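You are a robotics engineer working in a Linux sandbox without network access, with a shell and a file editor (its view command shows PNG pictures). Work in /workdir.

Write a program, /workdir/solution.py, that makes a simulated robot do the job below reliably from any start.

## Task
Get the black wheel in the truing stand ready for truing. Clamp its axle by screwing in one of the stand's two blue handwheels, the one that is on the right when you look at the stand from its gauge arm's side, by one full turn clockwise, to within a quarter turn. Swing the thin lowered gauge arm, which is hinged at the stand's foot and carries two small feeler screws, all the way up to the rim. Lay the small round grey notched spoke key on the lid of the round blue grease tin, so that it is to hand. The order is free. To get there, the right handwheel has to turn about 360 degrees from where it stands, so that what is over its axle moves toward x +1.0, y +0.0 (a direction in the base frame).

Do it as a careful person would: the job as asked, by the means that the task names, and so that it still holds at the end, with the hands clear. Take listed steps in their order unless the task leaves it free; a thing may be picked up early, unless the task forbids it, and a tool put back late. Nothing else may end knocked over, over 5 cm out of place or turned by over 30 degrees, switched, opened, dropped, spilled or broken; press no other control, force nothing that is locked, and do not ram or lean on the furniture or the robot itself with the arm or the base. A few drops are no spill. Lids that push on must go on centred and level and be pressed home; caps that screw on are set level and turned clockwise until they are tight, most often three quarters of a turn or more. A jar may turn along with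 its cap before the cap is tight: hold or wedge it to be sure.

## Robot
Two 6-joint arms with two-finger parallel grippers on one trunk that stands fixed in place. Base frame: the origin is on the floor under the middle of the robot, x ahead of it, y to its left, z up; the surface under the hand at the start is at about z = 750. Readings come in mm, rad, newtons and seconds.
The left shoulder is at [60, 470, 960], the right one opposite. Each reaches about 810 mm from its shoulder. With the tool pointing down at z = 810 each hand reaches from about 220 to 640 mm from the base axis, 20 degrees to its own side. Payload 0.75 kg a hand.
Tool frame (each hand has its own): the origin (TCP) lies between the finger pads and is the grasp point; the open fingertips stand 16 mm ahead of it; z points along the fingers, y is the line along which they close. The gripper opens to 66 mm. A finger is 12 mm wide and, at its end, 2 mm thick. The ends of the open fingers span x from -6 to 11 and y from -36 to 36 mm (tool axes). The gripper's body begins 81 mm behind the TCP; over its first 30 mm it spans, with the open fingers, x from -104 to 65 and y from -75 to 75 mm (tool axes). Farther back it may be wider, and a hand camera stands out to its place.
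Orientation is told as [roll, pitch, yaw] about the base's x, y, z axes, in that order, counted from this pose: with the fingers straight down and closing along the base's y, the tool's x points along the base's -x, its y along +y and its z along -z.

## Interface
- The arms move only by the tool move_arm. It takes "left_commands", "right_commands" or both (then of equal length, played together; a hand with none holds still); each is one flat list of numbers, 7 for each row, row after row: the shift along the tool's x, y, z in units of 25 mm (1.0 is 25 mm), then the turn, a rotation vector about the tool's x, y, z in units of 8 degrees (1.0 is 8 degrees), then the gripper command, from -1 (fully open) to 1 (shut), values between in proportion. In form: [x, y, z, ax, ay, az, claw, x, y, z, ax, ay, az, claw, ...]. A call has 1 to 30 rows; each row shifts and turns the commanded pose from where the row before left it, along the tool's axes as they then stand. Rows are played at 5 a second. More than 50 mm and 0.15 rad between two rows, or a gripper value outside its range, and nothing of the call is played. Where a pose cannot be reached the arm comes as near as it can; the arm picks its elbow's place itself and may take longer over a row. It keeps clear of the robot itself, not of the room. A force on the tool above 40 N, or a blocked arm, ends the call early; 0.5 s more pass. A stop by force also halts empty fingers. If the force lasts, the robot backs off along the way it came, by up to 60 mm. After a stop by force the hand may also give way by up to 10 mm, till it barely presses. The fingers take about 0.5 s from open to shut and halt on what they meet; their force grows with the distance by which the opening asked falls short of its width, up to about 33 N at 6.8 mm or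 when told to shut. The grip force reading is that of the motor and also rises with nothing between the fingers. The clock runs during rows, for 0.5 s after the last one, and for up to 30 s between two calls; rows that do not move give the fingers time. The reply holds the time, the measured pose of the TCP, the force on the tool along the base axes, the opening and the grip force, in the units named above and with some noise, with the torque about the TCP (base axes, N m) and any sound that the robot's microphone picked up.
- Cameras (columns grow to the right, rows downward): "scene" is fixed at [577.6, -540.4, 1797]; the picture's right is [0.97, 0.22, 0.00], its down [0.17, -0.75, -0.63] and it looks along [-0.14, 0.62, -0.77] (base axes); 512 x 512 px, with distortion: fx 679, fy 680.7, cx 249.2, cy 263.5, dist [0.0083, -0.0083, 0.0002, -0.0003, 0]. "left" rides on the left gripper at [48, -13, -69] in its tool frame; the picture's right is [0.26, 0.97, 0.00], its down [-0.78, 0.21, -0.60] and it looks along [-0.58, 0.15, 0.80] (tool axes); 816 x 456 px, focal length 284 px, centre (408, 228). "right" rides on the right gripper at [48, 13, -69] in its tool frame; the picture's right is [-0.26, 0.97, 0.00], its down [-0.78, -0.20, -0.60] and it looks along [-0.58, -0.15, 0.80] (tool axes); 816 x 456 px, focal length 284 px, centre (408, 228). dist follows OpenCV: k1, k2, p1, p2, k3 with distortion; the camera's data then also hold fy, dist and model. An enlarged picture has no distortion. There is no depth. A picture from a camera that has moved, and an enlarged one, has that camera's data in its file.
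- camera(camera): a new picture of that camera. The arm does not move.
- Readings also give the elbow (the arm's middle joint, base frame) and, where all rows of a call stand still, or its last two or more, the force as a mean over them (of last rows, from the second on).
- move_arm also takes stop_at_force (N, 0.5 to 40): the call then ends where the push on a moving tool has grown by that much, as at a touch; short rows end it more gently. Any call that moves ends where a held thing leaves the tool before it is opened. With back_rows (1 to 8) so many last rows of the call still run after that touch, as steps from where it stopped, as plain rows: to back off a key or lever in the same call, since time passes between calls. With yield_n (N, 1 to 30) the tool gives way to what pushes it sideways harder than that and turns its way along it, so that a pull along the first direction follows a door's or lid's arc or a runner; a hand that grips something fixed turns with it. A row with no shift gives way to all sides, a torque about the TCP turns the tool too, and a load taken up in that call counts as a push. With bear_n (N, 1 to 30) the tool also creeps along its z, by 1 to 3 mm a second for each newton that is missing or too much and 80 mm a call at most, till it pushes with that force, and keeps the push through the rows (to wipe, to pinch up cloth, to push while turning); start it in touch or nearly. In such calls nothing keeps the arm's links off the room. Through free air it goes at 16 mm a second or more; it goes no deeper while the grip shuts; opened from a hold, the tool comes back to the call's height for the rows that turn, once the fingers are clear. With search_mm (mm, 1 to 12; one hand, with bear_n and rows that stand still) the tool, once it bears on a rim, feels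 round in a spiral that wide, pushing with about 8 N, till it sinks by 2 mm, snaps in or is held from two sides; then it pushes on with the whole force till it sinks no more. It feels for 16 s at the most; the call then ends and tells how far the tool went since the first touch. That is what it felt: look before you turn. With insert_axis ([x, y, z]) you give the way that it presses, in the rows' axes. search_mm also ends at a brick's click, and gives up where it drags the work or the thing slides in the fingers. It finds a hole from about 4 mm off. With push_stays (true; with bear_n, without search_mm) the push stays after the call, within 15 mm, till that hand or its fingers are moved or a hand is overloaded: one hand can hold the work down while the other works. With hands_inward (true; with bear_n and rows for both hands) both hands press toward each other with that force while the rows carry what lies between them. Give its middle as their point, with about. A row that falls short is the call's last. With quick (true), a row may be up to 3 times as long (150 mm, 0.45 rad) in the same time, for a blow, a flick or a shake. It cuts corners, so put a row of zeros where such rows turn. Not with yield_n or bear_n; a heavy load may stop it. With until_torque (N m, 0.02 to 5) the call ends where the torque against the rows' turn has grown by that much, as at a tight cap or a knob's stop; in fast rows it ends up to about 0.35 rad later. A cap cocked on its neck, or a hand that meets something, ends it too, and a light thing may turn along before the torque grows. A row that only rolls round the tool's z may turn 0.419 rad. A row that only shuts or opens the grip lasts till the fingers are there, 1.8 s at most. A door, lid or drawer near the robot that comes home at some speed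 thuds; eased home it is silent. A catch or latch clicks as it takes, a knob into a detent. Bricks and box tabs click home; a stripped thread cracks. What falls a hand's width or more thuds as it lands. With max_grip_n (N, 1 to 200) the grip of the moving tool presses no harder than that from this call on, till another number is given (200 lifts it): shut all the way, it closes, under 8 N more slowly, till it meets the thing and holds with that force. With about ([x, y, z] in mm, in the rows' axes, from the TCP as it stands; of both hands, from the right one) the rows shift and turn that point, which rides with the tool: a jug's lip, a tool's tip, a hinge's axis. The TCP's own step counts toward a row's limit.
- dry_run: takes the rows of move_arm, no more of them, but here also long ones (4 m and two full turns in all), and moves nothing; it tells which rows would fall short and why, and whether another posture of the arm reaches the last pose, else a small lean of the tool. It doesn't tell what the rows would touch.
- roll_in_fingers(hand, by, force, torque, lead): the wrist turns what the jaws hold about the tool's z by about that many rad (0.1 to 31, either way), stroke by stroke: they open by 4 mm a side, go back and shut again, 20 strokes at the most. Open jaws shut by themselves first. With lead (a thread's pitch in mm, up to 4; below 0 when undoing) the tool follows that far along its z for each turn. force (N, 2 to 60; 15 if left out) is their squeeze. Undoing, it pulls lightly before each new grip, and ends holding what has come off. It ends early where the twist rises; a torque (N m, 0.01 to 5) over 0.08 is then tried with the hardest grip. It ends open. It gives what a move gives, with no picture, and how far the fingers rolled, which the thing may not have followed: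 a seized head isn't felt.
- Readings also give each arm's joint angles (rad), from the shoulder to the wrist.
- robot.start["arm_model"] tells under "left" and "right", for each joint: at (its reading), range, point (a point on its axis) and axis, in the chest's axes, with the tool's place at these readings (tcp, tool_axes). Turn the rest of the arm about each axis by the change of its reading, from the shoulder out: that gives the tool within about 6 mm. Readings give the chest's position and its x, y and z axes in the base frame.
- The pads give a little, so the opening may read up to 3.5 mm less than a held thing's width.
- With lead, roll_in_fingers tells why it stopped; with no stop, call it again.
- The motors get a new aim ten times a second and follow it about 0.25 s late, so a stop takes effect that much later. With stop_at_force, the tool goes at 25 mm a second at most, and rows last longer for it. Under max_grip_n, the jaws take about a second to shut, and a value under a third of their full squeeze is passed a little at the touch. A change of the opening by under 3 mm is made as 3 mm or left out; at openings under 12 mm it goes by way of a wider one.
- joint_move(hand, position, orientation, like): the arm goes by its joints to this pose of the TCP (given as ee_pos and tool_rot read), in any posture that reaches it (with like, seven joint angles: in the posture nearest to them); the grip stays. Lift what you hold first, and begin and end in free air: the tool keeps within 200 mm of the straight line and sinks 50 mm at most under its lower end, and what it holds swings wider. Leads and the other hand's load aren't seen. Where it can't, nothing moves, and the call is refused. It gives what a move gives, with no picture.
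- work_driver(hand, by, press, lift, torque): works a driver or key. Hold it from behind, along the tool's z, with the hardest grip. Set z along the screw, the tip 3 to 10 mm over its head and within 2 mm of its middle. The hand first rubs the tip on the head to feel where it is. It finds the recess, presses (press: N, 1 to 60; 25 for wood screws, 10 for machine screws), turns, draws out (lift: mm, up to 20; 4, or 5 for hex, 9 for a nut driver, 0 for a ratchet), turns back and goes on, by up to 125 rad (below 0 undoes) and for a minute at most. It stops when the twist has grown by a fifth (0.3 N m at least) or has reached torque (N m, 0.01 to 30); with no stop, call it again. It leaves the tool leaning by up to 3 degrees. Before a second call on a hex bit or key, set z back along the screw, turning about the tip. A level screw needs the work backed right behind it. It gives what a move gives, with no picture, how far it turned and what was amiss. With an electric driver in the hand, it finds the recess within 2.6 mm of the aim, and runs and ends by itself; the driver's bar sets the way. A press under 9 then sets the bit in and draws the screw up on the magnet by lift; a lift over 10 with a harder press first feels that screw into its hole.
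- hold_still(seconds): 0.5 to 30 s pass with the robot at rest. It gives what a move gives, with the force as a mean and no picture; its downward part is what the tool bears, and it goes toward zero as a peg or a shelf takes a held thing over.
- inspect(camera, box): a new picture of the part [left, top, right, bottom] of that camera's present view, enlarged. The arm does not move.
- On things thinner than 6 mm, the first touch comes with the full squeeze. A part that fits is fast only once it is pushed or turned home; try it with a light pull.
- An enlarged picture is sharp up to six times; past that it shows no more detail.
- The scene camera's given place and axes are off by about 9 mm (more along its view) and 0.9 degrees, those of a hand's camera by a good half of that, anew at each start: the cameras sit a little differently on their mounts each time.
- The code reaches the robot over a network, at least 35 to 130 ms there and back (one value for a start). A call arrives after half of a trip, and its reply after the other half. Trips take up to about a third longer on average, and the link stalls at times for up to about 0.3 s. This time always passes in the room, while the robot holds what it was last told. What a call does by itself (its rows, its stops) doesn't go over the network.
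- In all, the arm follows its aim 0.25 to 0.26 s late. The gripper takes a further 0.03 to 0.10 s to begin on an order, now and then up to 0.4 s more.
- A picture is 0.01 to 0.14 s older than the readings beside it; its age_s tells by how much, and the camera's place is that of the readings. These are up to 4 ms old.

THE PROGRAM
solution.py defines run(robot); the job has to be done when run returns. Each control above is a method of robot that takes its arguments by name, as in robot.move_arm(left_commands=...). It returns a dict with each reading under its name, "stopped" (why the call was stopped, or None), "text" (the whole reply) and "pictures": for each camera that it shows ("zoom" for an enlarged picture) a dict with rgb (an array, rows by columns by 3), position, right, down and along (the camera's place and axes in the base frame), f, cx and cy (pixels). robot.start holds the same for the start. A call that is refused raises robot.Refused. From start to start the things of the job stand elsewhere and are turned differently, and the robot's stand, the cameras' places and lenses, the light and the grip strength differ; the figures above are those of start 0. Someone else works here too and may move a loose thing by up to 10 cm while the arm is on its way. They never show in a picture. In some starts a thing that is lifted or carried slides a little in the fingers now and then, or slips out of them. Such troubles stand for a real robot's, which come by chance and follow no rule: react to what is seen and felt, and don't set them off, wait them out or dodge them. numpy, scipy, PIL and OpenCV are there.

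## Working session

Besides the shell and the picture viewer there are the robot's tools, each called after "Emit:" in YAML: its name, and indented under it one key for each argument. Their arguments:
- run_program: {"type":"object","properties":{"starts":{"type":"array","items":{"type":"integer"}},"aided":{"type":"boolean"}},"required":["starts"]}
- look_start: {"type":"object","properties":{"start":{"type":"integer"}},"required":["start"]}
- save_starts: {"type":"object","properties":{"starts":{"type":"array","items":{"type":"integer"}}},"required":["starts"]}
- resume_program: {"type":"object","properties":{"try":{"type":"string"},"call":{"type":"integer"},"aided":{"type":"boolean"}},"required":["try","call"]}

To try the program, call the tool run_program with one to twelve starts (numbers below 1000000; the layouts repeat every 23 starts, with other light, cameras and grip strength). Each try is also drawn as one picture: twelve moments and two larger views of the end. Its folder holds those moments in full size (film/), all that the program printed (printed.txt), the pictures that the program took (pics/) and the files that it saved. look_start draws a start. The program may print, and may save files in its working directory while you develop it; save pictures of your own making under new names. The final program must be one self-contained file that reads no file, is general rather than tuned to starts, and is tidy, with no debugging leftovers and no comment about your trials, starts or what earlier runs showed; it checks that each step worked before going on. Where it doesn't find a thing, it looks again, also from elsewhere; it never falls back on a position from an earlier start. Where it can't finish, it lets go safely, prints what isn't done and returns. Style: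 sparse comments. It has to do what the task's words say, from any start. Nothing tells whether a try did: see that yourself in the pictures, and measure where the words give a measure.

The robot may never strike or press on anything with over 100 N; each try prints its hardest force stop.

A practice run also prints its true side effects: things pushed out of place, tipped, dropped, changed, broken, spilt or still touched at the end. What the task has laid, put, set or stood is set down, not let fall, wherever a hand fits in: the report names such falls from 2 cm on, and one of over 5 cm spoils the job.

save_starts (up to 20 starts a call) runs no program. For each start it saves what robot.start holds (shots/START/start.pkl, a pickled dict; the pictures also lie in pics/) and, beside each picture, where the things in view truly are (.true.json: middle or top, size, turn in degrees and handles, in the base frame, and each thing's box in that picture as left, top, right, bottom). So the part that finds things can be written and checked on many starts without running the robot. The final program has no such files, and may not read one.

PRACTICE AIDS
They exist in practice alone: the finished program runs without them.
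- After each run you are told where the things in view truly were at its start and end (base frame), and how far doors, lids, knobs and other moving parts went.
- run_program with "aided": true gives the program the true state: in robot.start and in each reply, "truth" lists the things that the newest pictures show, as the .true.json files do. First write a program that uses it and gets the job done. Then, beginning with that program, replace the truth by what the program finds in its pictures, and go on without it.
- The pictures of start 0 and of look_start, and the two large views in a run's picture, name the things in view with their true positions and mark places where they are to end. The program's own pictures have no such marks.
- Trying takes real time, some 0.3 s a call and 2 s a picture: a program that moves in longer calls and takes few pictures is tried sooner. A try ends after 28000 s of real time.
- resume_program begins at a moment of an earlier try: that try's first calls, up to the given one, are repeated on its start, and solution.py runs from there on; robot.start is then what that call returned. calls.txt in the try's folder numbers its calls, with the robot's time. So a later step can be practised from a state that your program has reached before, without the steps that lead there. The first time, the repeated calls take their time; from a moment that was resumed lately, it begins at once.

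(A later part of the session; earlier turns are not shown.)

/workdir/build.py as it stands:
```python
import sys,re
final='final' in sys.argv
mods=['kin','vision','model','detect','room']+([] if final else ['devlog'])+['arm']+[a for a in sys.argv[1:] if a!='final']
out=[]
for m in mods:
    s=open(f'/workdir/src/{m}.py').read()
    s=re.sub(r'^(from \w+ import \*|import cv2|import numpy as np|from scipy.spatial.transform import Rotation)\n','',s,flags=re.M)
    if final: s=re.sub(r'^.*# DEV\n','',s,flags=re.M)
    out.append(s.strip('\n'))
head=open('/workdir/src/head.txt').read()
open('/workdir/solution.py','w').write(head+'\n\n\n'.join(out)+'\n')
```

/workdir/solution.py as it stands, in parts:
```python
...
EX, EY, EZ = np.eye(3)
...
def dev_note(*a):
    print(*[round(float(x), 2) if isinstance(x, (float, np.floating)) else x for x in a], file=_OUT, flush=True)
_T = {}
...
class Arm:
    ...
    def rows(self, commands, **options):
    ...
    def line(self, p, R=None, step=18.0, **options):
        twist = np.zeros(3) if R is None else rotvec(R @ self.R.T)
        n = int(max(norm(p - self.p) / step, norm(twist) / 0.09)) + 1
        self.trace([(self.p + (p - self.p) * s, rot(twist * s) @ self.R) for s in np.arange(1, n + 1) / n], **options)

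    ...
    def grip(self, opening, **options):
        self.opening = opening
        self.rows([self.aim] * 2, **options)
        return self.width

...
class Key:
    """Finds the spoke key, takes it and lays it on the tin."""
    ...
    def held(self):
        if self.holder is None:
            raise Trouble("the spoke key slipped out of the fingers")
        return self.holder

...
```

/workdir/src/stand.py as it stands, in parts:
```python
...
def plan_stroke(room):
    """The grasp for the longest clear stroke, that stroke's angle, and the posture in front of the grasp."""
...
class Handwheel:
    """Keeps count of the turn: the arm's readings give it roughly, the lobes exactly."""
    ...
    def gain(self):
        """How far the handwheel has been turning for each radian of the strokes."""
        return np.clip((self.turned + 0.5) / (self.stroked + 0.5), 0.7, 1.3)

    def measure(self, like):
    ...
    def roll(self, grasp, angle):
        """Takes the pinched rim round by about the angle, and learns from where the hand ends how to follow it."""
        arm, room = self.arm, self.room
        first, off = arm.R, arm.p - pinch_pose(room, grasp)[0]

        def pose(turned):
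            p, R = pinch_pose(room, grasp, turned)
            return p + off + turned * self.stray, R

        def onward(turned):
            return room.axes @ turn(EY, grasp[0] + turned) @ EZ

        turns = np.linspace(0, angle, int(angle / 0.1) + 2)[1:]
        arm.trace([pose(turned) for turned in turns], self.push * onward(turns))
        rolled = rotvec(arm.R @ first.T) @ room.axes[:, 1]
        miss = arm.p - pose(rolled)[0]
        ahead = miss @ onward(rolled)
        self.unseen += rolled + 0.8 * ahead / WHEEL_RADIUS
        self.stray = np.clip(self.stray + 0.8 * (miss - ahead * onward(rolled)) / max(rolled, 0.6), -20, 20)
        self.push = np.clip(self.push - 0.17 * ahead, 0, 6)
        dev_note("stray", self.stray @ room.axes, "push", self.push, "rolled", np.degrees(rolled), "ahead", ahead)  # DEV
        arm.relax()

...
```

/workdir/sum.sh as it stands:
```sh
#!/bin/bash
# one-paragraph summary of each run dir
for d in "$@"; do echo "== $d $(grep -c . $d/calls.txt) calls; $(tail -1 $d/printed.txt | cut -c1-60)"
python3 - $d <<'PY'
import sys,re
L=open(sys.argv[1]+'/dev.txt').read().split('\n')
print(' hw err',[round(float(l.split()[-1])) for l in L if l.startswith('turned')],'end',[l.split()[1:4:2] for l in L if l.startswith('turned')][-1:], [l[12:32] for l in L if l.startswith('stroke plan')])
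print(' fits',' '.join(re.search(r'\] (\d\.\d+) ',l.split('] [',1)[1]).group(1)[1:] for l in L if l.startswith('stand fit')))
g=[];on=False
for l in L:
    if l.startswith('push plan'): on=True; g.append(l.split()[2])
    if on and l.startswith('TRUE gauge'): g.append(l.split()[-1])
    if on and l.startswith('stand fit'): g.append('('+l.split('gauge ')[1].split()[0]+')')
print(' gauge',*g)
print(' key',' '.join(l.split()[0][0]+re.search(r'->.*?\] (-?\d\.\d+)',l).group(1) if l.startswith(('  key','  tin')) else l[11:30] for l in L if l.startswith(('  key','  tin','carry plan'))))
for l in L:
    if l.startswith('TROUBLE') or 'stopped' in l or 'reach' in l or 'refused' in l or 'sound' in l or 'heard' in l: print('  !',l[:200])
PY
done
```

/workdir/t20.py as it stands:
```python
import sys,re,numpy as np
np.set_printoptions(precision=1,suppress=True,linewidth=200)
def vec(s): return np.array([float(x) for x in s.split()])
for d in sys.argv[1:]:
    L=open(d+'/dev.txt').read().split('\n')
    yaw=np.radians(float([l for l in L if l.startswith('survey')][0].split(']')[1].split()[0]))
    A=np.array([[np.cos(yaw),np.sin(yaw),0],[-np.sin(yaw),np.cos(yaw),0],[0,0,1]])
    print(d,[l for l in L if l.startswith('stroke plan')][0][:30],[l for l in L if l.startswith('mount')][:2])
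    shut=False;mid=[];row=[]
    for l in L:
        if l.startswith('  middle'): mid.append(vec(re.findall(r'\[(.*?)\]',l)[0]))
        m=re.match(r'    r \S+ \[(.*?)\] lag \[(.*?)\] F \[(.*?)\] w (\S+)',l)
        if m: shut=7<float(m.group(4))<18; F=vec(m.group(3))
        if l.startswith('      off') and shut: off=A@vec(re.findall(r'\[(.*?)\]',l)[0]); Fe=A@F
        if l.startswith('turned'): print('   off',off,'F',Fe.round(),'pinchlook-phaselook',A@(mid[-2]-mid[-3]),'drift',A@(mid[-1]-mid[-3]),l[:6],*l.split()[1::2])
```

```bash
cd /workdir; ./sum.sh runs/026_start* | grep -v fits; grep -h "set down" runs/026_start*/dev.txt | tr '\n' ';'; echo; grep -B12 -A14 "stopped\|force" runs/026_start20/dev.txt | grep -v "^view\|route\|arrived" | cut -c1-200
```

```text
== runs/026_start10 179 calls; Done: the axle is clamped, the gauge arm is up and the spoke
 hw err [-5, -3, -5, -6, -4, -4, -3, 1] end [['359.0', '360.4']] ['[-35.   6.] 1 62.0 [']
 gauge right (24.79) (32.02) (32.09) 7.6 6.4 5.5 5.0 4.9 (4.87) 1.0 -1.2 -1.4 (-1.38) right (-1.41)
 key t0.96 t0.96 k0.29 k0.79 left [210. 102.] [  k0.77 k0.76 t0.89 t0.95 k0.84
== runs/026_start13 160 calls; Done: the axle is clamped, the gauge arm is up and the spoke
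 hw err [0, 1, 7, 1, 4, 3, -11] end [['352.25', '352.5']] ['[-35.   0.] 1 62.0 [']
 gauge right (31.49) (31.73) 8.2 5.5 5.4 (5.31) 1.1 -1.0 -1.4 -1.6 (-1.62) right (-1.6)
 key t0.96 t0.72 k0.64 left [300.  90.] [  k0.71 k0.73 t0.88 t0.96 k0.83
== runs/026_start16 157 calls; Done: the axle is clamped, the gauge arm is up and the spoke
 hw err [0, 1, 3, 1, 1, 2, -1] end [['355.72', '354.7']] ['[-25.   0.] 1 62.0 [']
 gauge right (31.69) (31.72) 7.5 5.5 5.4 (5.3) 0.4 -1.0 -1.6 -1.8 (-1.75) right (-1.77)
 key t0.97 t0.0 k0.28 t0.97 k0.2 k0.33 t0.89 k0.06 k0.8 left [90. 90.] [ 0. k0.79 k0.77 t0.89 t0.96 k0.83
== runs/026_start17 207 calls; Done: the axle is clamped, the gauge arm is up and the spoke
 hw err [0, -14, -7, -4, -5, 4, -8, 0, -6, 7] end [['368.23', '367.6']] ['[-35.   6.] 1 53.0 [']
 gauge right (31.73) (32.19) 7.9 5.0 4.8 (4.75) 1.1 -0.5 -0.6 -0.7 (-0.67) right (-0.68)
 key t0.97 t0.98 k0.19 k0.8 left [255.  90.] [  k0.78 k0.77 t0.87 t0.97 k0.83
== runs/026_start19 145 calls; Done: the axle is clamped, the gauge arm is up and the spoke
 hw err [4, 4, 5, 4, 1, 1] end [['360.08', '358.4']] ['[-30.   0.] 1 62.0 [']
 gauge right (31.44) (31.5) 8.0 5.4 5.2 (5.04) 0.8 -0.8 -1.4 -2.1 (-2.17) right (-2.16)
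 key t0.95 t0.92 k0.17 k0.76 left [180. 114.] [  k0.77 k0.76 t0.93 t0.94 k0.83
== runs/026_start20 156 calls; Done: the axle is clamped, the gauge arm is up and the spoke
 hw err [3, 3, -2, -1, -3, -3, -4] end [['354.41', '353.8']] ['[-30.   0.] 1 62.0 [']
 gauge left (31.99) (32.04) 7.5 4.6 4.5 (4.44) 0.3 -1.0 -1.3 (-1.4) right (-1.49)
 key t0.94 t0.66 k0.76 left [  0. 102.] [1 k0.77 k0.76 t0.85 t0.96 k0.84
  !     r 144.9 [ 648.7 -234.7 1106.5] lag [ 0. 25.  6.  0.  0.  0.] F [4. 1. 4.] w 10.0 stopped in row 16 (right hand): the force on the tool passed its limit at 40 N (the readings are from after the sto
== runs/026_start21 156 calls; Done: the axle is clamped, the gauge arm is up and the spoke
 hw err [-2, 8, -2, 2, 2, -4, 2] end [['358.95', '358.8']] ['[-30.   0.] 1 62.0 [']
 gauge left (31.37) (31.73) 8.2 7.5 5.8 5.6 (5.44) 1.8 -0.7 -0.8 (-0.94) left (-0.9)
 key t0.96 t0.6 k0.79 left [300.  90.] [  k0.78 k0.76 t0.86 t0.95 k0.83
== runs/026_start22 159 calls; Done: the axle is clamped, the gauge arm is up and the spoke
 hw err [2, -1, 2, 3, 2, -1, -3] end [['355.56', '355.0']] ['[-35.   0.] 1 62.0 [']
 gauge left (31.58) (31.63) 7.0 5.1 4.4 4.2 (4.14) 0.7 -1.2 -1.3 (-1.43) left (-1.42)
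 key t0.98 t0.73 k0.79 left [300.  90.] [  k0.79 k0.78 t0.87 t0.98 k0.82
set down 9 8.63;set down 9 7.31;set down 9 7.24;set down 9 8.37;set down 9 7.83;set down 9 9.62;set down 9 9.32;set down 9 8.23;
stand fit [ 5.2 -5.4 -3.9] [ 0.2  0.9 -1.5] 0.67 0.27 1 gauge 30.2 0.0 0.0
  middle [ 679.2 -121.1 1095.9] tilt [-0.2 -0.9  1.5]
    r 137.7 [ 623.2 -260.2 1057.5] lag [ 1. -4. 27.  4. -2.  6.] F [-15.  -8.   4.] w 42.1  
      off [-1.2 -1.4 -2.9] [-0.   0.5  0.1]
    r 138.5 [ 625.  -258.  1058.6] lag [ 1. -2. 26. -0.  3.  8.] F [-15.  -8.   5.] w 42.1  
      off [ 0.6  0.8 -1.8] [-0.1  0.2  0.3]
    r 139.4 [ 646.3 -259.1 1069.5] lag [ 0.  6. 19. -3. -7. 13.] F [-17.  -8.   5.] w 42.1  
      off [ 0.2  0.5 -3.4] [-0.1  0.   0.2]
    r 140.6 [ 646.6 -255.8 1070.3] lag [ 4.  8. 12. -3. -2.  9.] F [-15.  -6.   4.] w 9.7  
TRUE right handwheel -116.6
TRUE gauge arm 31.8
    r 144.9 [ 648.7 -234.7 1106.5] lag [ 0. 25.  6.  0.  0.  0.] F [4. 1. 4.] w 10.0 stopped in row 16 (right hand): the force on the tool passed its limit at 40 N (the readings are from after the sto
TRUE right handwheel -55.5
TRUE gauge arm 31.9
      off [-1.   1.3 -0.4] [-0.2  0.3  0.4]
stray [-0.1 20.  -1.1] push 5.44 rolled 62.31 ahead -1.11
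    r 145.6 [ 648.8 -234.8 1106.4] lag [ 0. 25.  6. -2. -0.  1.] F [3. 1. 4.] w 10.0  
TRUE right handwheel -55.4
TRUE gauge arm 32.0
    r 146.8 [ 649.  -235.1 1106.6] lag [-0. 25.  7. -5.  2.  7.] F [6. 4. 4.] w 42.1  
    r 147.9 [ 607.2 -236.8 1128.8] lag [ -1.  47.   6. -10.   7.   5.] F [19. 11.  5.] w 42.1  
      off [ 0.6 -0.5 -4.3] [-0.5  0.  -0.1]
    r 149.4 [ 616.5 -259.8 1142.4] lag [ 5. 46. -3.  8. -8. -1.] F [16. 10.  4.] w 42.1  
    r 154.6 [ 629.6 -370.1 1082.3] lag [ 0.  6. -9. -1.  7. -0.] F [4. 1. 6.] w 65.9  
```

```bash
cd /workdir && for s in 20 21 17; do python3 t20.py runs/026_start$s | cut -c1-140; grep stray runs/026_start$s/dev.txt; done; grep -A22 "scene key" runs/026_start16/dev.txt | grep "key\|tin"; grep -A12 "^push plan" runs/026_start10/dev.txt | head -24 | cut -c1-150
```

```text
runs/026_start20 stroke plan [-30.   0.] 1 62.0 ['mount [-5.9 -0.  -4.5] 0.88', 'mount [ 4.9  5.4 -1. ] 0.89']
   off [-0.2  4.4 -5.4] F [ -3.  -0. -15.] pinchlook-phaselook [ 2.9 -5.8 -5.4] drift [ 2.2 -1.6 -0.7] turned 18.3 18.1 15.44 2.85
   off [-1.3  5.7 -2.7] F [  2.   6. -12.] pinchlook-phaselook [ 2.9 -4.9 -4. ] drift [ 0.  -0.3  0.1] turned 58.29 58.4 35.17 2.55
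   off [-0.7  7.3 -2.9] F [-28. -12. -13.] pinchlook-phaselook [ 4.2 -4.8 -3.4] drift [ 2.2 -0.2  0.2] turned 119.71 120.2 57.74 -1.9
   off [-0.2  1.3 -3.1] F [-25. -14. -12.] pinchlook-phaselook [ 3.8 -4.  -3. ] drift [ 1.8  0.  -0.1] turned 181.4 181.4 58.16 -1.29
   off [ 0.3  2.8 -1.4] F [-26. -14. -14.] pinchlook-phaselook [ 3.8 -3.5 -3.2] drift [ 2.6  1.1 -0.4] turned 243.13 242.6 60.35 -3.22
   off [-1.   1.3 -0.4] F [4. 1. 4.] pinchlook-phaselook [ 5.2 -5.4 -3.8] drift [5.  0.  0.8] turned 305.0 304.6 60.82 -2.82
   off [-0.5  2.  -0.8] F [-28. -14. -11.] pinchlook-phaselook [ 2.  -4.8 -4.5] drift [2.7 0.4 0. ] turned 354.41 353.8 50.83 -4.2
stray [-1.2  5.6 -0.1] push 3.46 rolled 23.06 ahead -5.66
stray [-2.1 11.9  0. ] push 4.05 rolled 39.78 ahead -3.43
stray [-1.4 17.2 -0.4] push 4.6 rolled 62.1 ahead -3.24
stray [-0.4 18.1 -1. ] push 5.06 rolled 61.78 ahead -2.7
stray [ 0.2 20.  -1.4] push 5.25 rolled 61.87 ahead -1.13
stray [-0.1 20.  -1.1] push 5.44 rolled 62.31 ahead -1.11
stray [-0.2 20.  -1. ] push 5.61 rolled 52.17 ahead -1.0
runs/026_start21 stroke plan [-30.   0.] 1 62.0 ['mount [3.8 0.4 0.3] 0.87', 'mount [ 1.2 -0.3 -2.8] 0.94']
   off [ 0.6  4.3 -4.7] F [  2.   3. -14.] pinchlook-phaselook [-2.4 -3.4 -6. ] drift [ 0.6 -0.4  0.9] turned 14.44 16.2 16.28 -1.84
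   off [-0.4  3.8 -0.3] F [ -4.   2. -11.] pinchlook-phaselook [ 0.5 -4.3 -3.6] drift [ 2.2 -0.3  0.2] turned 56.61 56.7 35.24 8.38
   off [-0.9  3.2 -1.4] F [-22. -10. -10.] pinchlook-phaselook [-1.5 -3.4 -4.2] drift [ 3.3  0.5 -0.5] turned 117.97 117.7 59.59 -2.01
   off [0.3 0.6 4. ] F [-21. -10.  -8.] pinchlook-phaselook [-2.1 -3.8 -3.9] drift [ 2.2 -0.2  0.1] turned 189.69 190.0 66.62 1.84
   off [ 0.1  0.3 -2.8] F [-22. -11. -11.] pinchlook-phaselook [-1.2 -3.5 -3.5] drift [ 1.4  0.4 -0.1] turned 253.71 254.1 58.89 1.72
   off [-1.6  1.6 -0.5] F [-25. -12. -10.] pinchlook-phaselook [-3.1 -2.7 -5.8] drift [ 4.5  0.1 -0.1] turned 314.26 314.7 60.19 -3.52
   off [ 0.2  0.6 -2.4] F [ -3.  -0. -13.] pinchlook-phaselook [-2.9 -3.3 -3.1] drift [1.5 0.5 0.5] turned 358.95 358.8 40.27 2.25
stray [0.1 5.4 0. ] push 3.38 rolled 23.27 ahead -5.2
stray [-0.4 10.3  0.1] push 3.46 rolled 35.8 ahead -0.42
stray [-0.3 12.6  0. ] push 3.75 rolled 61.95 ahead -1.75
stray [-1.5 13.3  0.7] push 3.06 rolled 61.11 ahead 4.1
stray [-0.5 13.5  0.1] push 3.45 rolled 62.0 ahead -2.31
stray [-1.2 14.6  0.5] push 3.68 rolled 62.02 ahead -1.36
stray [-0.4 15.1  0.3] push 4.08 rolled 43.44 ahead -2.36
runs/026_start17 stroke plan [-35.   6.] 1 53.0 ['mount [-1.4  3.  -1.7] 0.89', 'mount [-2.8  0.9  4.2] 0.94']
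   off [-0.2  0.1  0.4] F [14. 16. -9.] pinchlook-phaselook [4.  1.  3.9] drift [ 2.9 -0.8 -1.1] turned 22.87 22.5 23.32 -0.45
   off [ 0.8 -0.9 -3.4] F [ -2.   1. -11.] pinchlook-phaselook [2.4 2.1 3.3] drift [-0.5 -2.  -0.7] turned 47.46 46.9 39.08 -14.16
   off [ 0.9 -2.2  4.8] F [-21. -20.  -5.] pinchlook-phaselook [2.5 3.9 5.3] drift [1.2 2.7 0.8] turned 89.82 89.4 59.44 -7.32
   off [ 0.8 -0.8  4.3] F [-23. -21.  -4.] pinchlook-phaselook [2.6 1.7 4.6] drift [1.8 0.2 0. ] turned 132.09 131.4 58.77 -3.99
   off [ 0.4 -0.3  3.3] F [-22. -20.  -5.] pinchlook-phaselook [2.6 1.9 4.3] drift [ 1.2 -0.   0.5] turned 171.55 170.8 57.32 -4.57
   off [ 0.1 -0.6  7.8] F [-17. -15.  -1.] pinchlook-phaselook [2.7 2.3 3.9] drift [ 1.1  0.1 -0.2] turned 222.71 221.9 62.83 3.98
   off [ 0.6  0.6 -1.3] F [-20. -20.  -3.] pinchlook-phaselook [1.8 2.6 1.8] drift [-1.  -2.1 -0.7] turned 254.48 254.1 51.47 -7.51
   off [ 1.4 -0.4  3.1] F [-22. -20.  -3.] pinchlook-phaselook [3.  4.6 5.2] drift [1.3 2.3 0.2] turned 297.66 296.4 57.45 0.47
   off [ 1.8 -0.3  0.5] F [-20. -19.  -3.] pinchlook-phaselook [3.7 2.3 5.5] drift [0.1 0.1 0. ] turned 332.49 332.6 54.31 -5.6
   off [-1.2  1.9  1.6] F [-5. -3. -8.] pinchlook-phaselook [2.7 2.4 2.8] drift [ 1.6 -1.8 -0.8] turned 368.23 367.6 39.43 6.83
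stray [-0.1  0.2 -0. ] push 2.35 rolled 22.15 ahead 0.86
stray [ 1.2 -0.9 -0.2] push 2.86 rolled 43.11 ahead -2.99
stray [ 0.7 -2.7 -0.1] push 1.94 rolled 52.11 ahead 5.45
stray [ 0.3 -3.2  0.1] push 1.12 rolled 52.34 ahead 4.78
stray [-0.3 -3.3  0.2] push 0.51 rolled 52.52 ahead 3.57
stray [-2.1 -3.6  0.8] push 0.0 rolled 51.66 ahead 8.31
stray [-1.2 -3.2  0.5] push 0.15 rolled 52.68 ahead -0.9
stray [-0.9 -3.5  0.4] push 0.0 rolled 52.46 ahead 3.72
stray [ 0.3 -3.7  0. ] push 0.0 rolled 52.57 ahead 1.29
stray [-1.2 -1.3  0.1] push 0.0 rolled 37.3 ahead 1.59
scene key [array([ 348.5, -555.5,  750. ])]
view 29 tin
  tin [423.4 173.6 749.7] -> [422.5 137.9 758. ] 0.0 [0.]
view 30 key
  key [ 348.5 -555.5  750. ] -> [ 518.8 -551.9  760.1] 0.28 [ 5. 28. 10.  9. 14.]
view 31 tin
  tin [423.4 173.6 749.7] -> [423.2 174.  749.2] 0.97 [96. 97.]
view 32 key
  key [423.2 174.  821.2] -> [425.6 159.5 799.7] 0.2 [20.]
view 33 key
  key [423.4 173.6 750. ] -> [416.  181.3 737.1] 0.33 [33. 15. 26.  7.]
push plan right [70. 16. 15.] [80.  8. 45.] [ 0.5  0.7  2.  -0.9 -0.9  0.7]
route 1 [114.5 190.8]
    l 237.2 [ 300.4  469.8 1158. ] lag [ 3. 24. -1.  2. -6.  7.] F [11.  0.  8.] w 66.0  
  arrived [ 0.2 -3.9  2.2  0.1 -3.4  5.1] [-0.4 -0.1  0.3]
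route 1 [190.8  73.5]
    r 240.9 [ 541.3 -415.1 1053.3] lag [ -1.   5.  -4. -11.  13.  16.] F [0. 0. 5.] w 65.8  
    r 242.3 [ 524.5 -307.8 1015.6] lag [-1.  1. -2.  1.  9. -2.] F [-0.  1.  4.] w 65.8  
    r 243.9 [ 429.9 -212.3  976.9] lag [-2. -2. -1.  9. 12. -9.] F [-0.  1.  6.] w 65.8  
  arrived [ 0.6 -3.8  2.2  6.8  8.9 -6.9] [ 0.7 -1.2  0.3]
view 28 stand
stand fit [ -4.8 -19.5  -4.3] [-1.6  2.7  2.1] 0.36 0.73 10 gauge 24.79 0.36 0.64
route 1 [73.4 88.3]
    r 260.2 [ 422.4 -201.8  949. ] lag [-4. -5. -2. -2. 17. -1.] F [ 3. -0.  7.] w 65.8  
--
push plan right [70. 16. 15.] [80.  8. 45.] [ 0.5  0.6  2.  -0.9 -1.   0.7]
route 1 [ 67.7 190.8]
    l 356.7 [ 299.6  469.6 1157.9] lag [  6.  19.   4.  -4. -10.  -1.] F [10. -1.  7.] w 66.0  
  arrived [ 2.8 -9.   6.7 -1.7 -6.9  0.6] [-1.2 -0.3  0.2]
route 1 [190.7  72.2]
    r 360.4 [ 535.5 -440.8 1059.3] lag [ -5.  -1.   1.  11.   8. -10.] F [ 0. -0.  6.] w 66.0  
    r 362.0 [ 530.1 -343.1 1021.8] lag [ -2.   0.   1.  34.   9. -33.] F [-0.  1.  5.] w 66.0  
    r 363.8 [ 425.9 -231.1  973. ] lag [-4.  7. -4.  3.  8. -8.] F [1. 1. 6.] w 66.0  
  arrived [-1.1  4.6 -1.3  0.6  5.4 -6.4] [ 1.2 -0.9 -2.2]
view 41 stand
```

```bash
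cd /workdir && sed -i 's/self.stray + 0.8 \* (miss - ahead \* onward(rolled)) \/ max(rolled, 0.6), -20, 20)/self.stray + 0.8 * (miss - ahead * onward(rolled)) \/ max(rolled, 0.6), -25, 25)/; s/(self.stroked + 0.5), 0.7, 1.3)/(self.stroked + 0.5), 0.5, 1.3)/' src/stand.py && grep -n "25, 25\|0.5, 1.3" src/stand.py && python3 build.py stand key main && cat >> solution.py <<'EOF'


_orig_find = find_stand
def find_stand(view, lift=0.0):
    m, y, s = _orig_find(view, lift)
    if view.w == 512 and not _T.get("blind"):
        _T["blind"] = 1
        dev_note("scene says", m, np.degrees(y), s)
        return m, y, 0.0
    return m, y, s
Handwheel.screw_in = lambda self: self.measure(plan_stroke(self.room)[2])
_orig_over = Key.carry_over
def _over(self, foot):
    _T["n"] = _T.get("n", 0) + 1
    if _T["n"] == 1:
        a = self.held()
        a.rows([a.aim] * 1); a.opening = 60; a.rows([a.aim] * 2); a.grip(0)
    _orig_over(self, foot)
    if _T["n"] == 2:
        a = self.held()
        a.line(a.p - 30 * EZ)
        a.opening = 60; a.rows([a.aim] * 2); a.grip(0)
Key.carry_over = _over
EOF
```

```text
127:        return np.clip((self.turned + 0.5) / (self.stroked + 0.5), 0.5, 1.3)
159:        self.stray = np.clip(self.stray + 0.8 * (miss - ahead * onward(rolled)) / max(rolled, 0.6), -25, 25)
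```

Emit:
run_program:
  starts: [0,5,18]
  aided: true

```text
start 0: the program ran to its end; ended at 405 s after 220 calls; force stops 0; side effects: none; picture: runs/027_start0/film.png
truly, at the start (base frame, mm): right handwheel middle [656.0, -133.0, 1092.0], turned to -360.0 degrees (shut 2160.0, open -3240.0); gauge arm middle [512.0, 26.0, 856.0], turned to 30.2 degrees (shut 0.0, open 32.0); round spoke key middle [401.0, 35.0, 753.0], turned -174.0 degrees; blue grease tin middle [382.0, 310.0, 786.0], turned 16.0 degrees
truly, at the end (base frame, mm): right handwheel middle [657.0, -133.0, 1092.0], turned to -360.0 degrees (shut 2160.0, open -3240.0); gauge arm middle [540.0, 23.0, 920.0], turned to -1.5 degrees (shut 0.0, open 32.0); round spoke key middle [387.0, 309.0, 825.0], turned 98.0 degrees; blue grease tin middle [382.0, 310.0, 786.0], turned 16.0 degrees
truly, parts that move: right handwheel turns from 2160 (shut) to -3240 (open) degrees: -360 at the start, -360 to -360 on the way, -360 at the end; gauge arm turns from 0 (shut) to 32 (open) degrees: 30.2 at the start, -1.5 to 30.2 on the way, -1.5 at the end; right axle cup slides from 12 (shut) to -18 (open) mm: -2 at the start, -2 to -2 on the way, -2 at the end; wheel hub turns from 0 (shut) to 4 (open) degrees: -0.2 at the start, -0.2 to 0.4 on the way, 0.4 at the end; spare bronze wheel axle turns from 0 (shut) to 360 (open) degrees: 0.1 at the start, 0.1 to 0.1 on the way, 0.1 at the end; hub flanges turns from 0 (shut) to 4 (open) degrees: -0.2 at the start, -0.2 to -0.2 on the way, -0.2 at the end; hub flanges turns from 0 (shut) to 4 (open) degrees: -0.3 at the start, -0.3 to -0.3 on the way, -0.3 at the end; black bicycle wheel axle turns from 0 (shut) to 360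 (open) degrees: 0.8 at the start, 0.5 to 0.8 on the way, 0.5 at the end
trouble: the spoke key slipped out of the fingers
trouble: the spoke key slipped out of the fingers
trouble: the spoke key can't be found
trouble: the spoke key can't be found
trouble: the spoke key can't be found
trouble: the spoke key can't be found
Done: the axle is clamped, the gauge arm is up and the spoke key lies on the tin.

start 5: the program ran to its end; ended at 283 s after 120 calls; force stops 0; side effects: none; picture: runs/027_start5/film.png
truly, at the start (base frame, mm): right handwheel middle [370.0, -558.0, 1092.0], turned to -360.0 degrees (shut 2160.0, open -3240.0); gauge arm middle [380.0, -343.0, 856.0], turned to 30.2 degrees (shut 0.0, open 32.0); round spoke key middle [374.0, -242.0, 753.0], turned 166.0 degrees; blue grease tin middle [511.0, -11.0, 786.0], turned -87.0 degrees; spare bronze wheel middle [56.0, -867.0, 825.0], turned -123.0 degrees; hub flanges middle [56.0, -867.0, 825.0], turned to -0.2 degrees (shut 0.0, open 4.0); wheel hub middle [56.0, -867.0, 825.0], turned to -0.2 degrees (shut 0.0, open 4.0); spare bronze wheel axle middle [56.0, -867.0, 825.0], turned to 0.1 degrees (shut 0.0, open 360.0); black bicycle wheel middle [469.0, -459.0, 1098.0], turned 44.0 degrees; hub flanges middle [469.0, -459.0, 1098.0], turned to -0.3 degrees (shut 0.0, open 4.0); black bicycle wheel axle middle [469.0, -459.0, 1098.0], turned to 0.8 degrees (shut 0.0, open 360.0); wheel hub middle [469.0, -459.0, 1098.0], turned to 0.4 degrees (shut 0.0, open 4.0)
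truly, at the end (base frame, mm): right handwheel middle [370.0, -558.0, 1092.0], turned to -360.0 degrees (shut 2160.0, open -3240.0); gauge arm middle [397.0, -364.0, 919.0], turned to -0.8 degrees (shut 0.0, open 32.0); round spoke key middle [506.0, -12.0, 825.0], turned -93.0 degrees; blue grease tin middle [511.0, -11.0, 786.0], turned -87.0 degrees; spare bronze wheel middle [56.0, -867.0, 825.0], turned -123.0 degrees; hub flanges middle [56.0, -867.0, 825.0], turned to -0.2 degrees (shut 0.0, open 4.0); wheel hub middle [56.0, -867.0, 825.0], turned to -0.2 degrees (shut 0.0, open 4.0); spare bronze wheel axle middle [56.0, -867.0, 825.0], turned to 0.1 degrees (shut 0.0, open 360.0); black bicycle wheel middle [469.0, -459.0, 1098.0], turned 11.0 degrees; hub flanges middle [469.0, -459.0, 1098.0], turned to -0.3 degrees (shut 0.0, open 4.0); black bicycle wheel axle middle [469.0, -459.0, 1098.0], turned to -0.8 degrees (shut 0.0, open 360.0); wheel hub middle [469.0, -459.0, 1098.0], turned to 0.4 degrees (shut 0.0, open 4.0)
truly, parts that move: right handwheel turns from 2160 (shut) to -3240 (open) degrees: -360 at the start, -360 to -360 on the way, -360 at the end; gauge arm turns from 0 (shut) to 32 (open) degrees: 30.2 at the start, -0.8 to 30.2 on the way, -0.8 at the end; hub flanges turns from 0 (shut) to 4 (open) degrees: -0.2 at the start, -0.2 to -0.2 on the way, -0.2 at the end; wheel hub turns from 0 (shut) to 4 (open) degrees: -0.2 at the start, -0.2 to -0.2 on the way, -0.2 at the end; spare bronze wheel axle turns from 0 (shut) to 360 (open) degrees: 0.1 at the start, 0.1 to 0.1 on the way, 0.1 at the end; hub flanges turns from 0 (shut) to 4 (open) degrees: -0.3 at the start, -0.3 to -0.3 on the way, -0.3 at the end; black bicycle wheel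 axle turns from 0 (shut) to 360 (open) degrees: 0.8 at the start, -0.8 to 0.8 on the way, -0.8 at the end; wheel hub turns from 0 (shut) to 4 (open) degrees: 0.4 at the start, 0.4 to 0.4 on the way, 0.4 at the end
trouble: the handwheel is out of reach
trouble: the spoke key slipped out of the fingers
trouble: the spoke key slipped out of the fingers
Done: the axle is clamped, the gauge arm is up and the spoke key lies on the tin.

start 18: the program ran to its end; ended at 392 s after 202 calls; force stops 0; side effects: none; picture: runs/027_start18/film.png
truly, at the start (base frame, mm): right handwheel middle [406.0, -523.0, 1092.0], turned to -360.0 degrees (shut 2160.0, open -3240.0); gauge arm middle [416.0, -308.0, 856.0], turned to 30.2 degrees (shut 0.0, open 32.0); round spoke key middle [319.0, -176.0, 753.0], turned 15.0 degrees; blue grease tin middle [532.0, -28.0, 786.0], turned 76.0 degrees; thick cardboard core middle [275.0, -572.0, 787.0], turned -135.0 degrees; spoke nipple middle [115.0, -640.0, 809.0], turned to 0.0 degrees (shut 720.0, open -900.0); spoke nipple middle [157.0, -651.0, 805.0], turned to 0.0 degrees (shut 720.0, open -900.0); right feeler screw middle [293.0, -266.0, 910.0], turned to -0.0 degrees (shut 2160.0, open -1440.0); spoke nipple middle [196.0, -670.0, 809.0], turned to 0.0 degrees (shut 720.0, open -900.0); spoke nipple middle [229.0, -697.0, 807.0], turned to 0.0 degrees (shut 720.0, open -900.0); black seat pin middle [318.0, -655.0, 760.0], turned 91.0 degrees; spoke nipple middle [448.0, -355.0, 926.0], turned to -55.0 degrees (shut 720.0, open -900.0); spoke nipple middle [256.0, -731.0, 813.0], turned to 0.0 degrees (shut 720.0, open -900.0); spoke nipple middle [475.0, -385.0, 911.0], turned to -30.0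 degrees (shut 720.0, open -900.0); wrapped pink chain guard middle [333.0, -708.0, 813.0], turned -170.0 degrees; right axle cup middle [448.0, -480.0, 1095.0], slid to -2.0 (shut 12.0, open -18.0)
truly, at the end (base frame, mm): right handwheel middle [406.0, -522.0, 1092.0], turned to -360.0 degrees (shut 2160.0, open -3240.0); gauge arm middle [433.0, -329.0, 920.0], turned to -1.4 degrees (shut 0.0, open 32.0); round spoke key middle [540.0, -29.0, 825.0], turned 134.0 degrees; blue grease tin middle [532.0, -28.0, 786.0], turned 76.0 degrees; thick cardboard core middle [275.0, -572.0, 787.0], turned -135.0 degrees; spoke nipple middle [115.0, -640.0, 809.0], turned to 0.0 degrees (shut 720.0, open -900.0); spoke nipple middle [157.0, -651.0, 805.0], turned to 0.0 degrees (shut 720.0, open -900.0); spoke nipple middle [196.0, -670.0, 809.0], turned to 0.0 degrees (shut 720.0, open -900.0); right feeler screw middle [342.0, -323.0, 1026.0], turned to -0.0 degrees (shut 2160.0, open -1440.0); spoke nipple middle [229.0, -697.0, 807.0], turned to 0.0 degrees (shut 720.0, open -900.0); black seat pin middle [318.0, -655.0, 760.0], turned 91.0 degrees; spoke nipple middle [452.0, -359.0, 923.0], turned to -55.0 degrees (shut 720.0, open -900.0); spoke nipple middle [256.0, -731.0, 813.0], turned to 0.0 degrees (shut 720.0, open -900.0); spoke nipple middle [479.0, -390.0, 909.0], turned to -30.0 degrees (shut 720.0, open -900.0); wrapped pink chain guard middle [333.0, -708.0, 813.0], turned -170.0 degrees; right axle cup middle [448.0, -480.0, 1095.0], slid to -2.0 (shut 12.0, open -18.0)
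truly, parts that move: right handwheel turns from 2160 (shut) to -3240 (open) degrees: -360 at the start, -360 to -360 on the way, -360 at the end; gauge arm turns from 0 (shut) to 32 (open) degrees: 30.2 at the start, -1.4 to 30.2 on the way, -1.4 at the end; spoke nipple turns from 720 (shut) to -900 (open) degrees: 0 at the start, 0 to 0 on the way, 0 at the end; spoke nipple turns from 720 (shut) to -900 (open) degrees: 0 at the start, 0 to 0 on the way, 0 at the end; right feeler screw turns from 2160 (shut) to -1440 (open) degrees: -0 at the start, -0 to -0 on the way, -0 at the end; spoke nipple turns from 720 (shut) to -900 (open) degrees: 0 at the start, 0 to 0 on the way, 0 at the end; spoke nipple turns from 720 (shut) to -900 (open) degrees: 0 at the start, 0 to 0 on the way, 0 at the end; spoke nipple turns from 720 (shut) to -900 (open) degrees: -55 at the start, -55 to -55 on the way, -55 at the end
trouble: the truing stand can't be found
trouble: it found no way there; nothing moved
trouble: the spoke key is not where it was
trouble: the spoke key slipped out of the fingers
trouble: the right arm was stopped: out of reach
trouble: the spoke key slipped out of the fingers
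trouble: the spoke key can't be found
trouble: the spoke key can't be found
Done: the axle is clamped, the gauge arm is up and the spoke key lies on the tin.
```

```bash
cd /workdir && python3 build.py stand key main; for s in 0 5 18; do echo "=== $s"; grep "^survey\|^scene says\|TROUBLE\|TRUE round\|^  key\|^  tin\|scene key\|carry plan\|refused\|reach" runs/027_start$s/dev.txt | cut -c1-130 | awk '{if($0!=p)print; p=$0}' | head -${N:-62}; done
```

```text
=== 0
TRUE round spoke key [401.0, 35.0, 753.0]
scene says [ 649.2   16.6 1098.4] 0.07 0.69
survey [ 649.2   16.6 1098.4] 0.07 0.0
survey [ 653.3   10.3 1098.4] -0.75 0.71
  tin [370. 316. 750.] -> [388.9 308.  749.8] 0.9 [90. 90.]
scene key [array([393.5,  38.5, 750. ]), array([548. , 284.5, 750. ])]
  tin [388.9 308.  749.8] -> [388.7 304.5 752.4] 0.73 [73.]
  key [393.5  38.5 750. ] -> [406.1  31.  755.5] 0.79 [10. 79. 15. 12.  7. 14.]
carry plan left [180. 114.] [ 1.1  0.7  1.4 -0.5  0.9 -1.8]
  key [406.1  31.  755.5] -> [397.4  22.4 756.6] 0.76 [76. 76. 11.  8.]
  key [397.4  22.4 756.6] -> [397.   23.5 754.1] 0.74 [73. 74. 12.  5. 13.]
TRUE round spoke key [401.0, 34.0, 754.0]
TRUE round spoke key [390.0, 35.0, 778.0]
TRUE round spoke key [352.0, 34.0, 860.0]
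TRUE round spoke key [352.0, 35.0, 861.0]
TRUE round spoke key [365.0, -3.0, 759.0]
TRUE round spoke key [365.0, -4.0, 753.0]
TROUBLE the spoke key slipped out of the fingers
scene key [array([359.,   1., 750.]), array([548. , 284.5, 750. ])]
  tin [388.9 308.  749.8] -> [381.7 298.2 760.1] 0.0 [0.]
  key [359.   1. 750.] -> [358.2 -18.  759.4] 0.8 [15. 80. 12. 12.  7.  9.]
carry plan left [300.  80.] [ 1.   0.7  1.2  0.   1.1 -0. ]
  key [358.2 -18.  759.4] -> [363.8 -14.4 755.7] 0.79 [79. 78.  8.  5.  8.  7.]
  key [363.8 -14.4 755.7] -> [362.8 -13.2 753.8] 0.76 [76. 76. 15.  6.]
TRUE round spoke key [368.0, -2.0, 754.0]
TRUE round spoke key [362.0, 1.0, 781.0]
TRUE round spoke key [355.0, 13.0, 870.0]
TRUE round spoke key [382.0, 300.0, 896.0]
TRUE round spoke key [380.0, 302.0, 866.0]
TRUE round spoke key [360.0, 331.0, 825.0]
TROUBLE the spoke key slipped out of the fingers
scene key [array([548. , 284.5, 750. ]), array([543.5, 422.5, 750. ])]
  tin [388.9 308.  749.8] -> [383.1 303.8 750.7] 0.88 [84. 88.]
  key [383.1 303.8 822.7] -> [370.2 308.7 811.3] 0.23 [23.]
  key [548.  284.5 750. ] -> [493.7 391.6 758.3] 0.26 [ 9. 26. 23. 14.  9.]
  tin [383.1 303.8 750.7] -> [373.7 306.4 733.2] 0.55 [55. 52.]
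  key [543.5 422.5 750. ] -> [507.6 533.6 730.5] 0.13 [11. 13. 12.  9.]
  tin [383.1 303.8 750.7] -> [386.2 300.5 757. ] 0.96 [96. 96.]
  key [386.2 300.5 829. ] -> [375.4 298.2 820.4] 0.32 [32.]
  key [388.9 308.  750. ] -> [385.8 304.5 742. ] 0.26 [26. 26. 16. 27. 63. 18.]
  tin [386.2 300.5 757. ] -> [391.8 304.2 737.7] 0.64 [64. 62.]
  key [394.5 136.7 750. ] -> [273.9 252.6 731.4] 0.17 [ 6. 17. 14. 13. 17. 15.]
  tin [386.2 300.5 757. ] -> [387.6 313.  722.6] 0.33 [33.]
  key [234.5 138.8 750. ] -> [166.6 118.5 740.2] 0.21 [ 5. 21. 14. 15. 13. 12.]
  tin [386.2 300.5 757. ] -> [380.4 288.1 767.3] 0.0 [0.]
  key [392.1 -43.1 750. ] -> [205.4 -94.  744.4] 0.16 [ 3.  9. 15. 12. 16. 16.]
  tin [386.2 300.5 757. ] -> [377.9 286.6 767.3] 0.0 [0.]
  key [232.1 -41.  750. ] -> [188.9  10.  749.2] 0.22 [ 8. 22. 15. 13. 13. 10.]
  tin [386.2 300.5 757. ] -> [381.6 297.  727.9] 0.24 [24.]
  key [237.  328.6 750. ] -> [236.8 491.4 765.8] 0.29 [12. 12. 29. 15. 16. 11.]
  tin [386.2 300.5 757. ] -> [381.8 281.9 766. ] 0.0 [0.]
  key [ 389.8 -222.8  750. ] -> [ 386.8 -364.9  754.1] 0.19 [ 5.  9.  9.  9. 19. 10.]
  tin [386.2 300.5 757. ] -> [379.8 281.2 767.3] 0.0 [0.]
  key [ 229.8 -220.7  750. ] -> [ 215.2 -276.9  757.5] 0.2 [12. 17. 18. 20.  8. 14.]
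TROUBLE the spoke key can't be found
scene key [array([548. , 284.5, 750. ]), array([543.5, 422.5, 750. ])]
  tin [386.2 300.5 757. ] -> [388.  311.4 743. ] 0.35 [35.]
  key [548.  284.5 750. ] -> [710.6 358.  734.5] 0.44 [11. 38. 32. 32. 44. 15.]
  tin [386.2 300.5 757. ] -> [384.  314.  746.7] 0.77 [77. 72.]
  key [543.5 422.5 750. ] -> [586.2 373.7 769.9] 0.24 [10. 11. 18. 24. 13. 14.]
  tin [386.2 300.5 757. ] -> [390.8 308.6 752. ] 0.96 [96. 96.]
  key [390.8 308.6 824. ] -> [380.2 306.2 816.6] 0.31 [31.]
=== 5
TRUE round spoke key [374.0, -242.0, 753.0]
scene says [ 460.8 -463.7 1098.4] -44.88 0.74
survey [ 460.8 -463.7 1098.4] -44.88 0.0
survey [ 943.5 -720.4 1098.4] 35.4 0.55
TROUBLE the handwheel is out of reach
survey [ 460.7 -464.5 1098.4] -44.95 0.74
  tin [454. -32. 750.] -> [509.6 -26.6 741.7] 0.94 [39. 94.]
scene key [array([ 359., -251.,  750.])]
  tin [509.6 -26.6 741.7] -> [520.   -8.4 722.1] 0.53 [53.]
  key [ 359. -251.  750.] -> [ 368.7 -251.1  755.3] 0.75 [75. 75. 11.  6.  2.  5.]
carry plan right [ 75. 114.] [ 0.8  0.6  1.5 -0.2  1.4 -0.5]
  key [ 368.7 -251.1  755.3] -> [ 372.  -249.1  752.3] 0.74 [74. 74. 11. 23. 15.  6.]
  key [ 372.  -249.1  752.3] -> [ 374.9 -247.6  752. ] 0.72 [72. 72. 24.  6.  8.]
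TRUE round spoke key [373.0, -242.0, 754.0]
TRUE round spoke key [377.0, -228.0, 776.0]
TRUE round spoke key [388.0, -193.0, 857.0]
TRUE round spoke key [389.0, -192.0, 858.0]
TRUE round spoke key [389.0, -191.0, 754.0]
TRUE round spoke key [389.0, -191.0, 753.0]
TROUBLE the spoke key slipped out of the fingers
scene key [array([ 371., -200.,  750.])]
  tin [509.6 -26.6 741.7] -> [516.5 -21.4 735.8] 0.86 [86. 85.]
  key [516.5 -21.4 807.8] -> [518.  -16.3 816.9] 0.22 [22.]
  key [ 371. -200.  750.] -> [ 384.8 -202.   750.2] 0.74 [19. 74. 12. 16.  9. 11.]
carry plan right [ 90. 114.] [ 0.9  0.7  1.4 -0.3  1.4 -0.6]
  key [ 384.8 -202.   750.2] -> [ 388.6 -198.1  752.1] 0.73 [73. 73. 10.  8.  9.  8.]
  key [ 388.6 -198.1  752.1] -> [ 390.  -196.8  752.7] 0.71 [71. 71.  7.  9. 11.]
TRUE round spoke key [388.0, -191.0, 754.0]
TRUE round spoke key [389.0, -180.0, 777.0]
TRUE round spoke key [389.0, -142.0, 858.0]
TRUE round spoke key [485.0, -22.0, 873.0]
TRUE round spoke key [485.0, -23.0, 842.0]
TRUE round spoke key [485.0, -23.0, 825.0]
TROUBLE the spoke key slipped out of the fingers
scene key []
  tin [516.5 -21.4 735.8] -> [512.7 -23.7 746.9] 0.94 [94. 94.]
  key [512.7 -23.7 818.9] -> [487.4 -34.  818.7] 0.82 [25. 82.]
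carry plan right [45. 70.] [ 0.8  0.6  1.2 -0.   1.   0. ]
  key [487.4 -34.  818.7] -> [485.7 -29.6 818.1] 0.73 [73. 18.  2.]
  key [485.7 -29.6 818.1] -> [488.3 -28.5 818.9] 0.53 [53.]
TRUE round spoke key [486.0, -24.0, 826.0]
TRUE round spoke key [478.0, -32.0, 845.0]
TRUE round spoke key [454.0, -54.0, 927.0]
TRUE round spoke key [488.0, -40.0, 880.0]
  tin [512.7 -23.7 746.9] -> [509.3 -18.2 748. ] 0.76 [76. 37.]
TRUE round spoke key [505.0, -15.0, 832.0]
TRUE round spoke key [507.0, -11.0, 825.0]
TRUE round spoke key [507.0, -11.0, 826.0]
TRUE round spoke key [506.0, -13.0, 826.0]
TRUE round spoke key [506.0, -12.0, 825.0]
  tin [509.3 -18.2 748. ] -> [507.7 -20.3 749.1] 0.83 [83. 60.]
  key [507.7 -20.3 821.1] -> [506.5 -18.9 817.1] 0.74 [74. 74.]
=== 18
TRUE round spoke key [319.0, -176.0, 753.0]
scene says [ 507.7 -413.9 1098.4] -45.78 0.74
survey [ 507.7 -413.9 1098.4] -45.78 0.0
survey [ 937.1 -639.9 1098.4] 27.05 0.43
survey [ 646.9  774.6 1098.4] 66.1 0.41
TROUBLE the truing stand can't be found
survey [ 508.8 -413.2 1098.4] -45.67 0.74
refused [-0.8 -0.8  2.8  0.5  1.3 -1.9] [-0.7 -0.8  2.7  0.4  1.2 -1.8]
refused [-0.8 -0.8  2.8  0.5  1.3 -1.9] [-0.7 -0.8  2.7  0.4  1.3 -1.9]
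refused [-0.8 -0.8  2.8  0.5  1.3 -1.9] [-0.8 -0.8  2.7  0.5  1.3 -1.9]
TROUBLE it found no way there; nothing moved
survey [ 507.6 -413.9 1098.4] -45.77 0.74
  tin [542. -20. 750.] -> [531.5 -21.1 755.2] 0.96 [93. 96.]
scene key [array([ 333.5, -161. ,  750. ]), array([ 671. , -501.5,  750. ])]
  tin [531.5 -21.1 755.2] -> [543.8 -11.5 743.9] 0.48 [48.]
  key [ 333.5 -161.   750. ] -> [ 317.2 -170.2  756.5] 0.75 [19. 75. 12. 20. 12. 13.]
carry plan right [ 75. 114.] [ 1.   0.7  1.4 -0.1  1.5 -0.3]
  key [ 317.2 -170.2  756.5] -> [ 321.2 -173.4  753.2] 0.73 [73. 73. 15.]
TRUE round spoke key [278.0, -138.0, 753.0]
  key [ 321.2 -173.4  753.2] -> [ 449.3 -303.9  757. ] 0.1 [ 8. 10.  6.]
TROUBLE the spoke key is not where it was
scene key [array([ 291.5, -122. ,  750. ]), array([ 671. , -501.5,  750. ])]
  tin [531.5 -21.1 755.2] -> [518.2 -23.9 764.7] 0.0 [0.]
  key [ 291.5 -122.   750. ] -> [ 277.7 -133.9  754.4] 0.74 [14. 74. 27. 20. 14. 18.]
carry plan right [ 75. 114.] [ 1.1  0.7  1.3 -0.1  1.5 -0.2]
  key [ 277.7 -133.9  754.4] -> [ 279.7 -135.   751.6] 0.73 [73. 72. 18. 14. 10.]
  key [ 279.7 -135.   751.6] -> [ 278.4 -135.1  751.4] 0.67 [66. 67.]
TRUE round spoke key [277.0, -137.0, 754.0]
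TRUE round spoke key [279.0, -126.0, 777.0]
TRUE round spoke key [290.0, -93.0, 858.0]
TRUE round spoke key [290.0, -93.0, 754.0]
TRUE round spoke key [290.0, -93.0, 753.0]
TROUBLE the spoke key slipped out of the fingers
    r 196.6 [ 172.6 -470.   928.5] lag [ 0. 11.  6.  0.  0.  0.] F [10.  4.  4.] w 66.0  ["right hand out of reach, approached as 
TROUBLE the right arm was stopped: out of reach
scene key [array([305. , -78.5, 750. ]), array([ 671. , -501.5,  750. ])]
  tin [531.5 -21.1 755.2] -> [517.4 -26.4 757.4] 0.0 [0.]
  key [305.  -78.5 750. ] -> [288.1 -89.3 753.2] 0.75 [16. 75. 17. 11. 12. 10.]
carry plan right [ 90. 114.] [ 1.1  0.8  1.1 -0.2  1.6 -0.4]
  key [288.1 -89.3 753.2] -> [291.3 -89.2 753.3] 0.73 [73. 73. 18. 13.]
  key [291.3 -89.2 753.3] -> [290.2 -89.1 751.9] 0.67 [67. 67. 12.]
TRUE round spoke key [291.0, -93.0, 754.0]
TRUE round spoke key [291.0, -83.0, 777.0]
TRUE round spoke key [289.0, -46.0, 857.0]
TRUE round spoke key [505.0, -35.0, 887.0]
TRUE round spoke key [504.0, -37.0, 852.0]
TRUE round spoke key [503.0, -37.0, 825.0]
TROUBLE the spoke key slipped out of the fingers
scene key [array([ 671. , -501.5,  750. ])]
  tin [531.5 -21.1 755.2] -> [530.3 -22.1 754.3] 0.92 [92. 82.]
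  key [530.3 -22.1 826.3] -> [521.5 -10.5 819. ] 0.25 [25.]
  key [531.5 -21.1 750. ] -> [545.4 -12.5 733.9] 0.35 [35. 17. 30. 15.  9. 22.]
  tin [530.3 -22.1 754.3] -> [537.1 -20.4 744.8] 0.6 [60. 59.]
  key [ 407.8 -147.8  750. ] -> [ 248.7 -132.2  724.4] 0.19 [ 3. 40. 19. 14. 12. 19.]
  tin [530.3 -22.1 754.3] -> [521.  -19.2 763.3] 0.0 [0.]
  key [296.2 -33.2 750. ] -> [178.8 108.6 748.9] 0.2 [ 9. 20. 18. 16. 15.  5.]
  tin [530.3 -22.1 754.3] -> [517.3 -27.1 765.2] 0.0 [0.]
  key [ 278.9 -273.2  750. ] -> [ 201.8 -122.1  760.3] 0.23 [ 6. 23. 18. 14. 18. 12.]
  tin [530.3 -22.1 754.3] -> [540.8 -27.6 746.7] 0.68 [68. 66.]
  key [432.1  99.2 750. ] -> [491.3 -40.3 756.6] 0.34 [15. 15. 34. 16. 16. 19.]
TROUBLE the spoke key can't be found
scene key [array([ 671. , -501.5,  750. ])]
```

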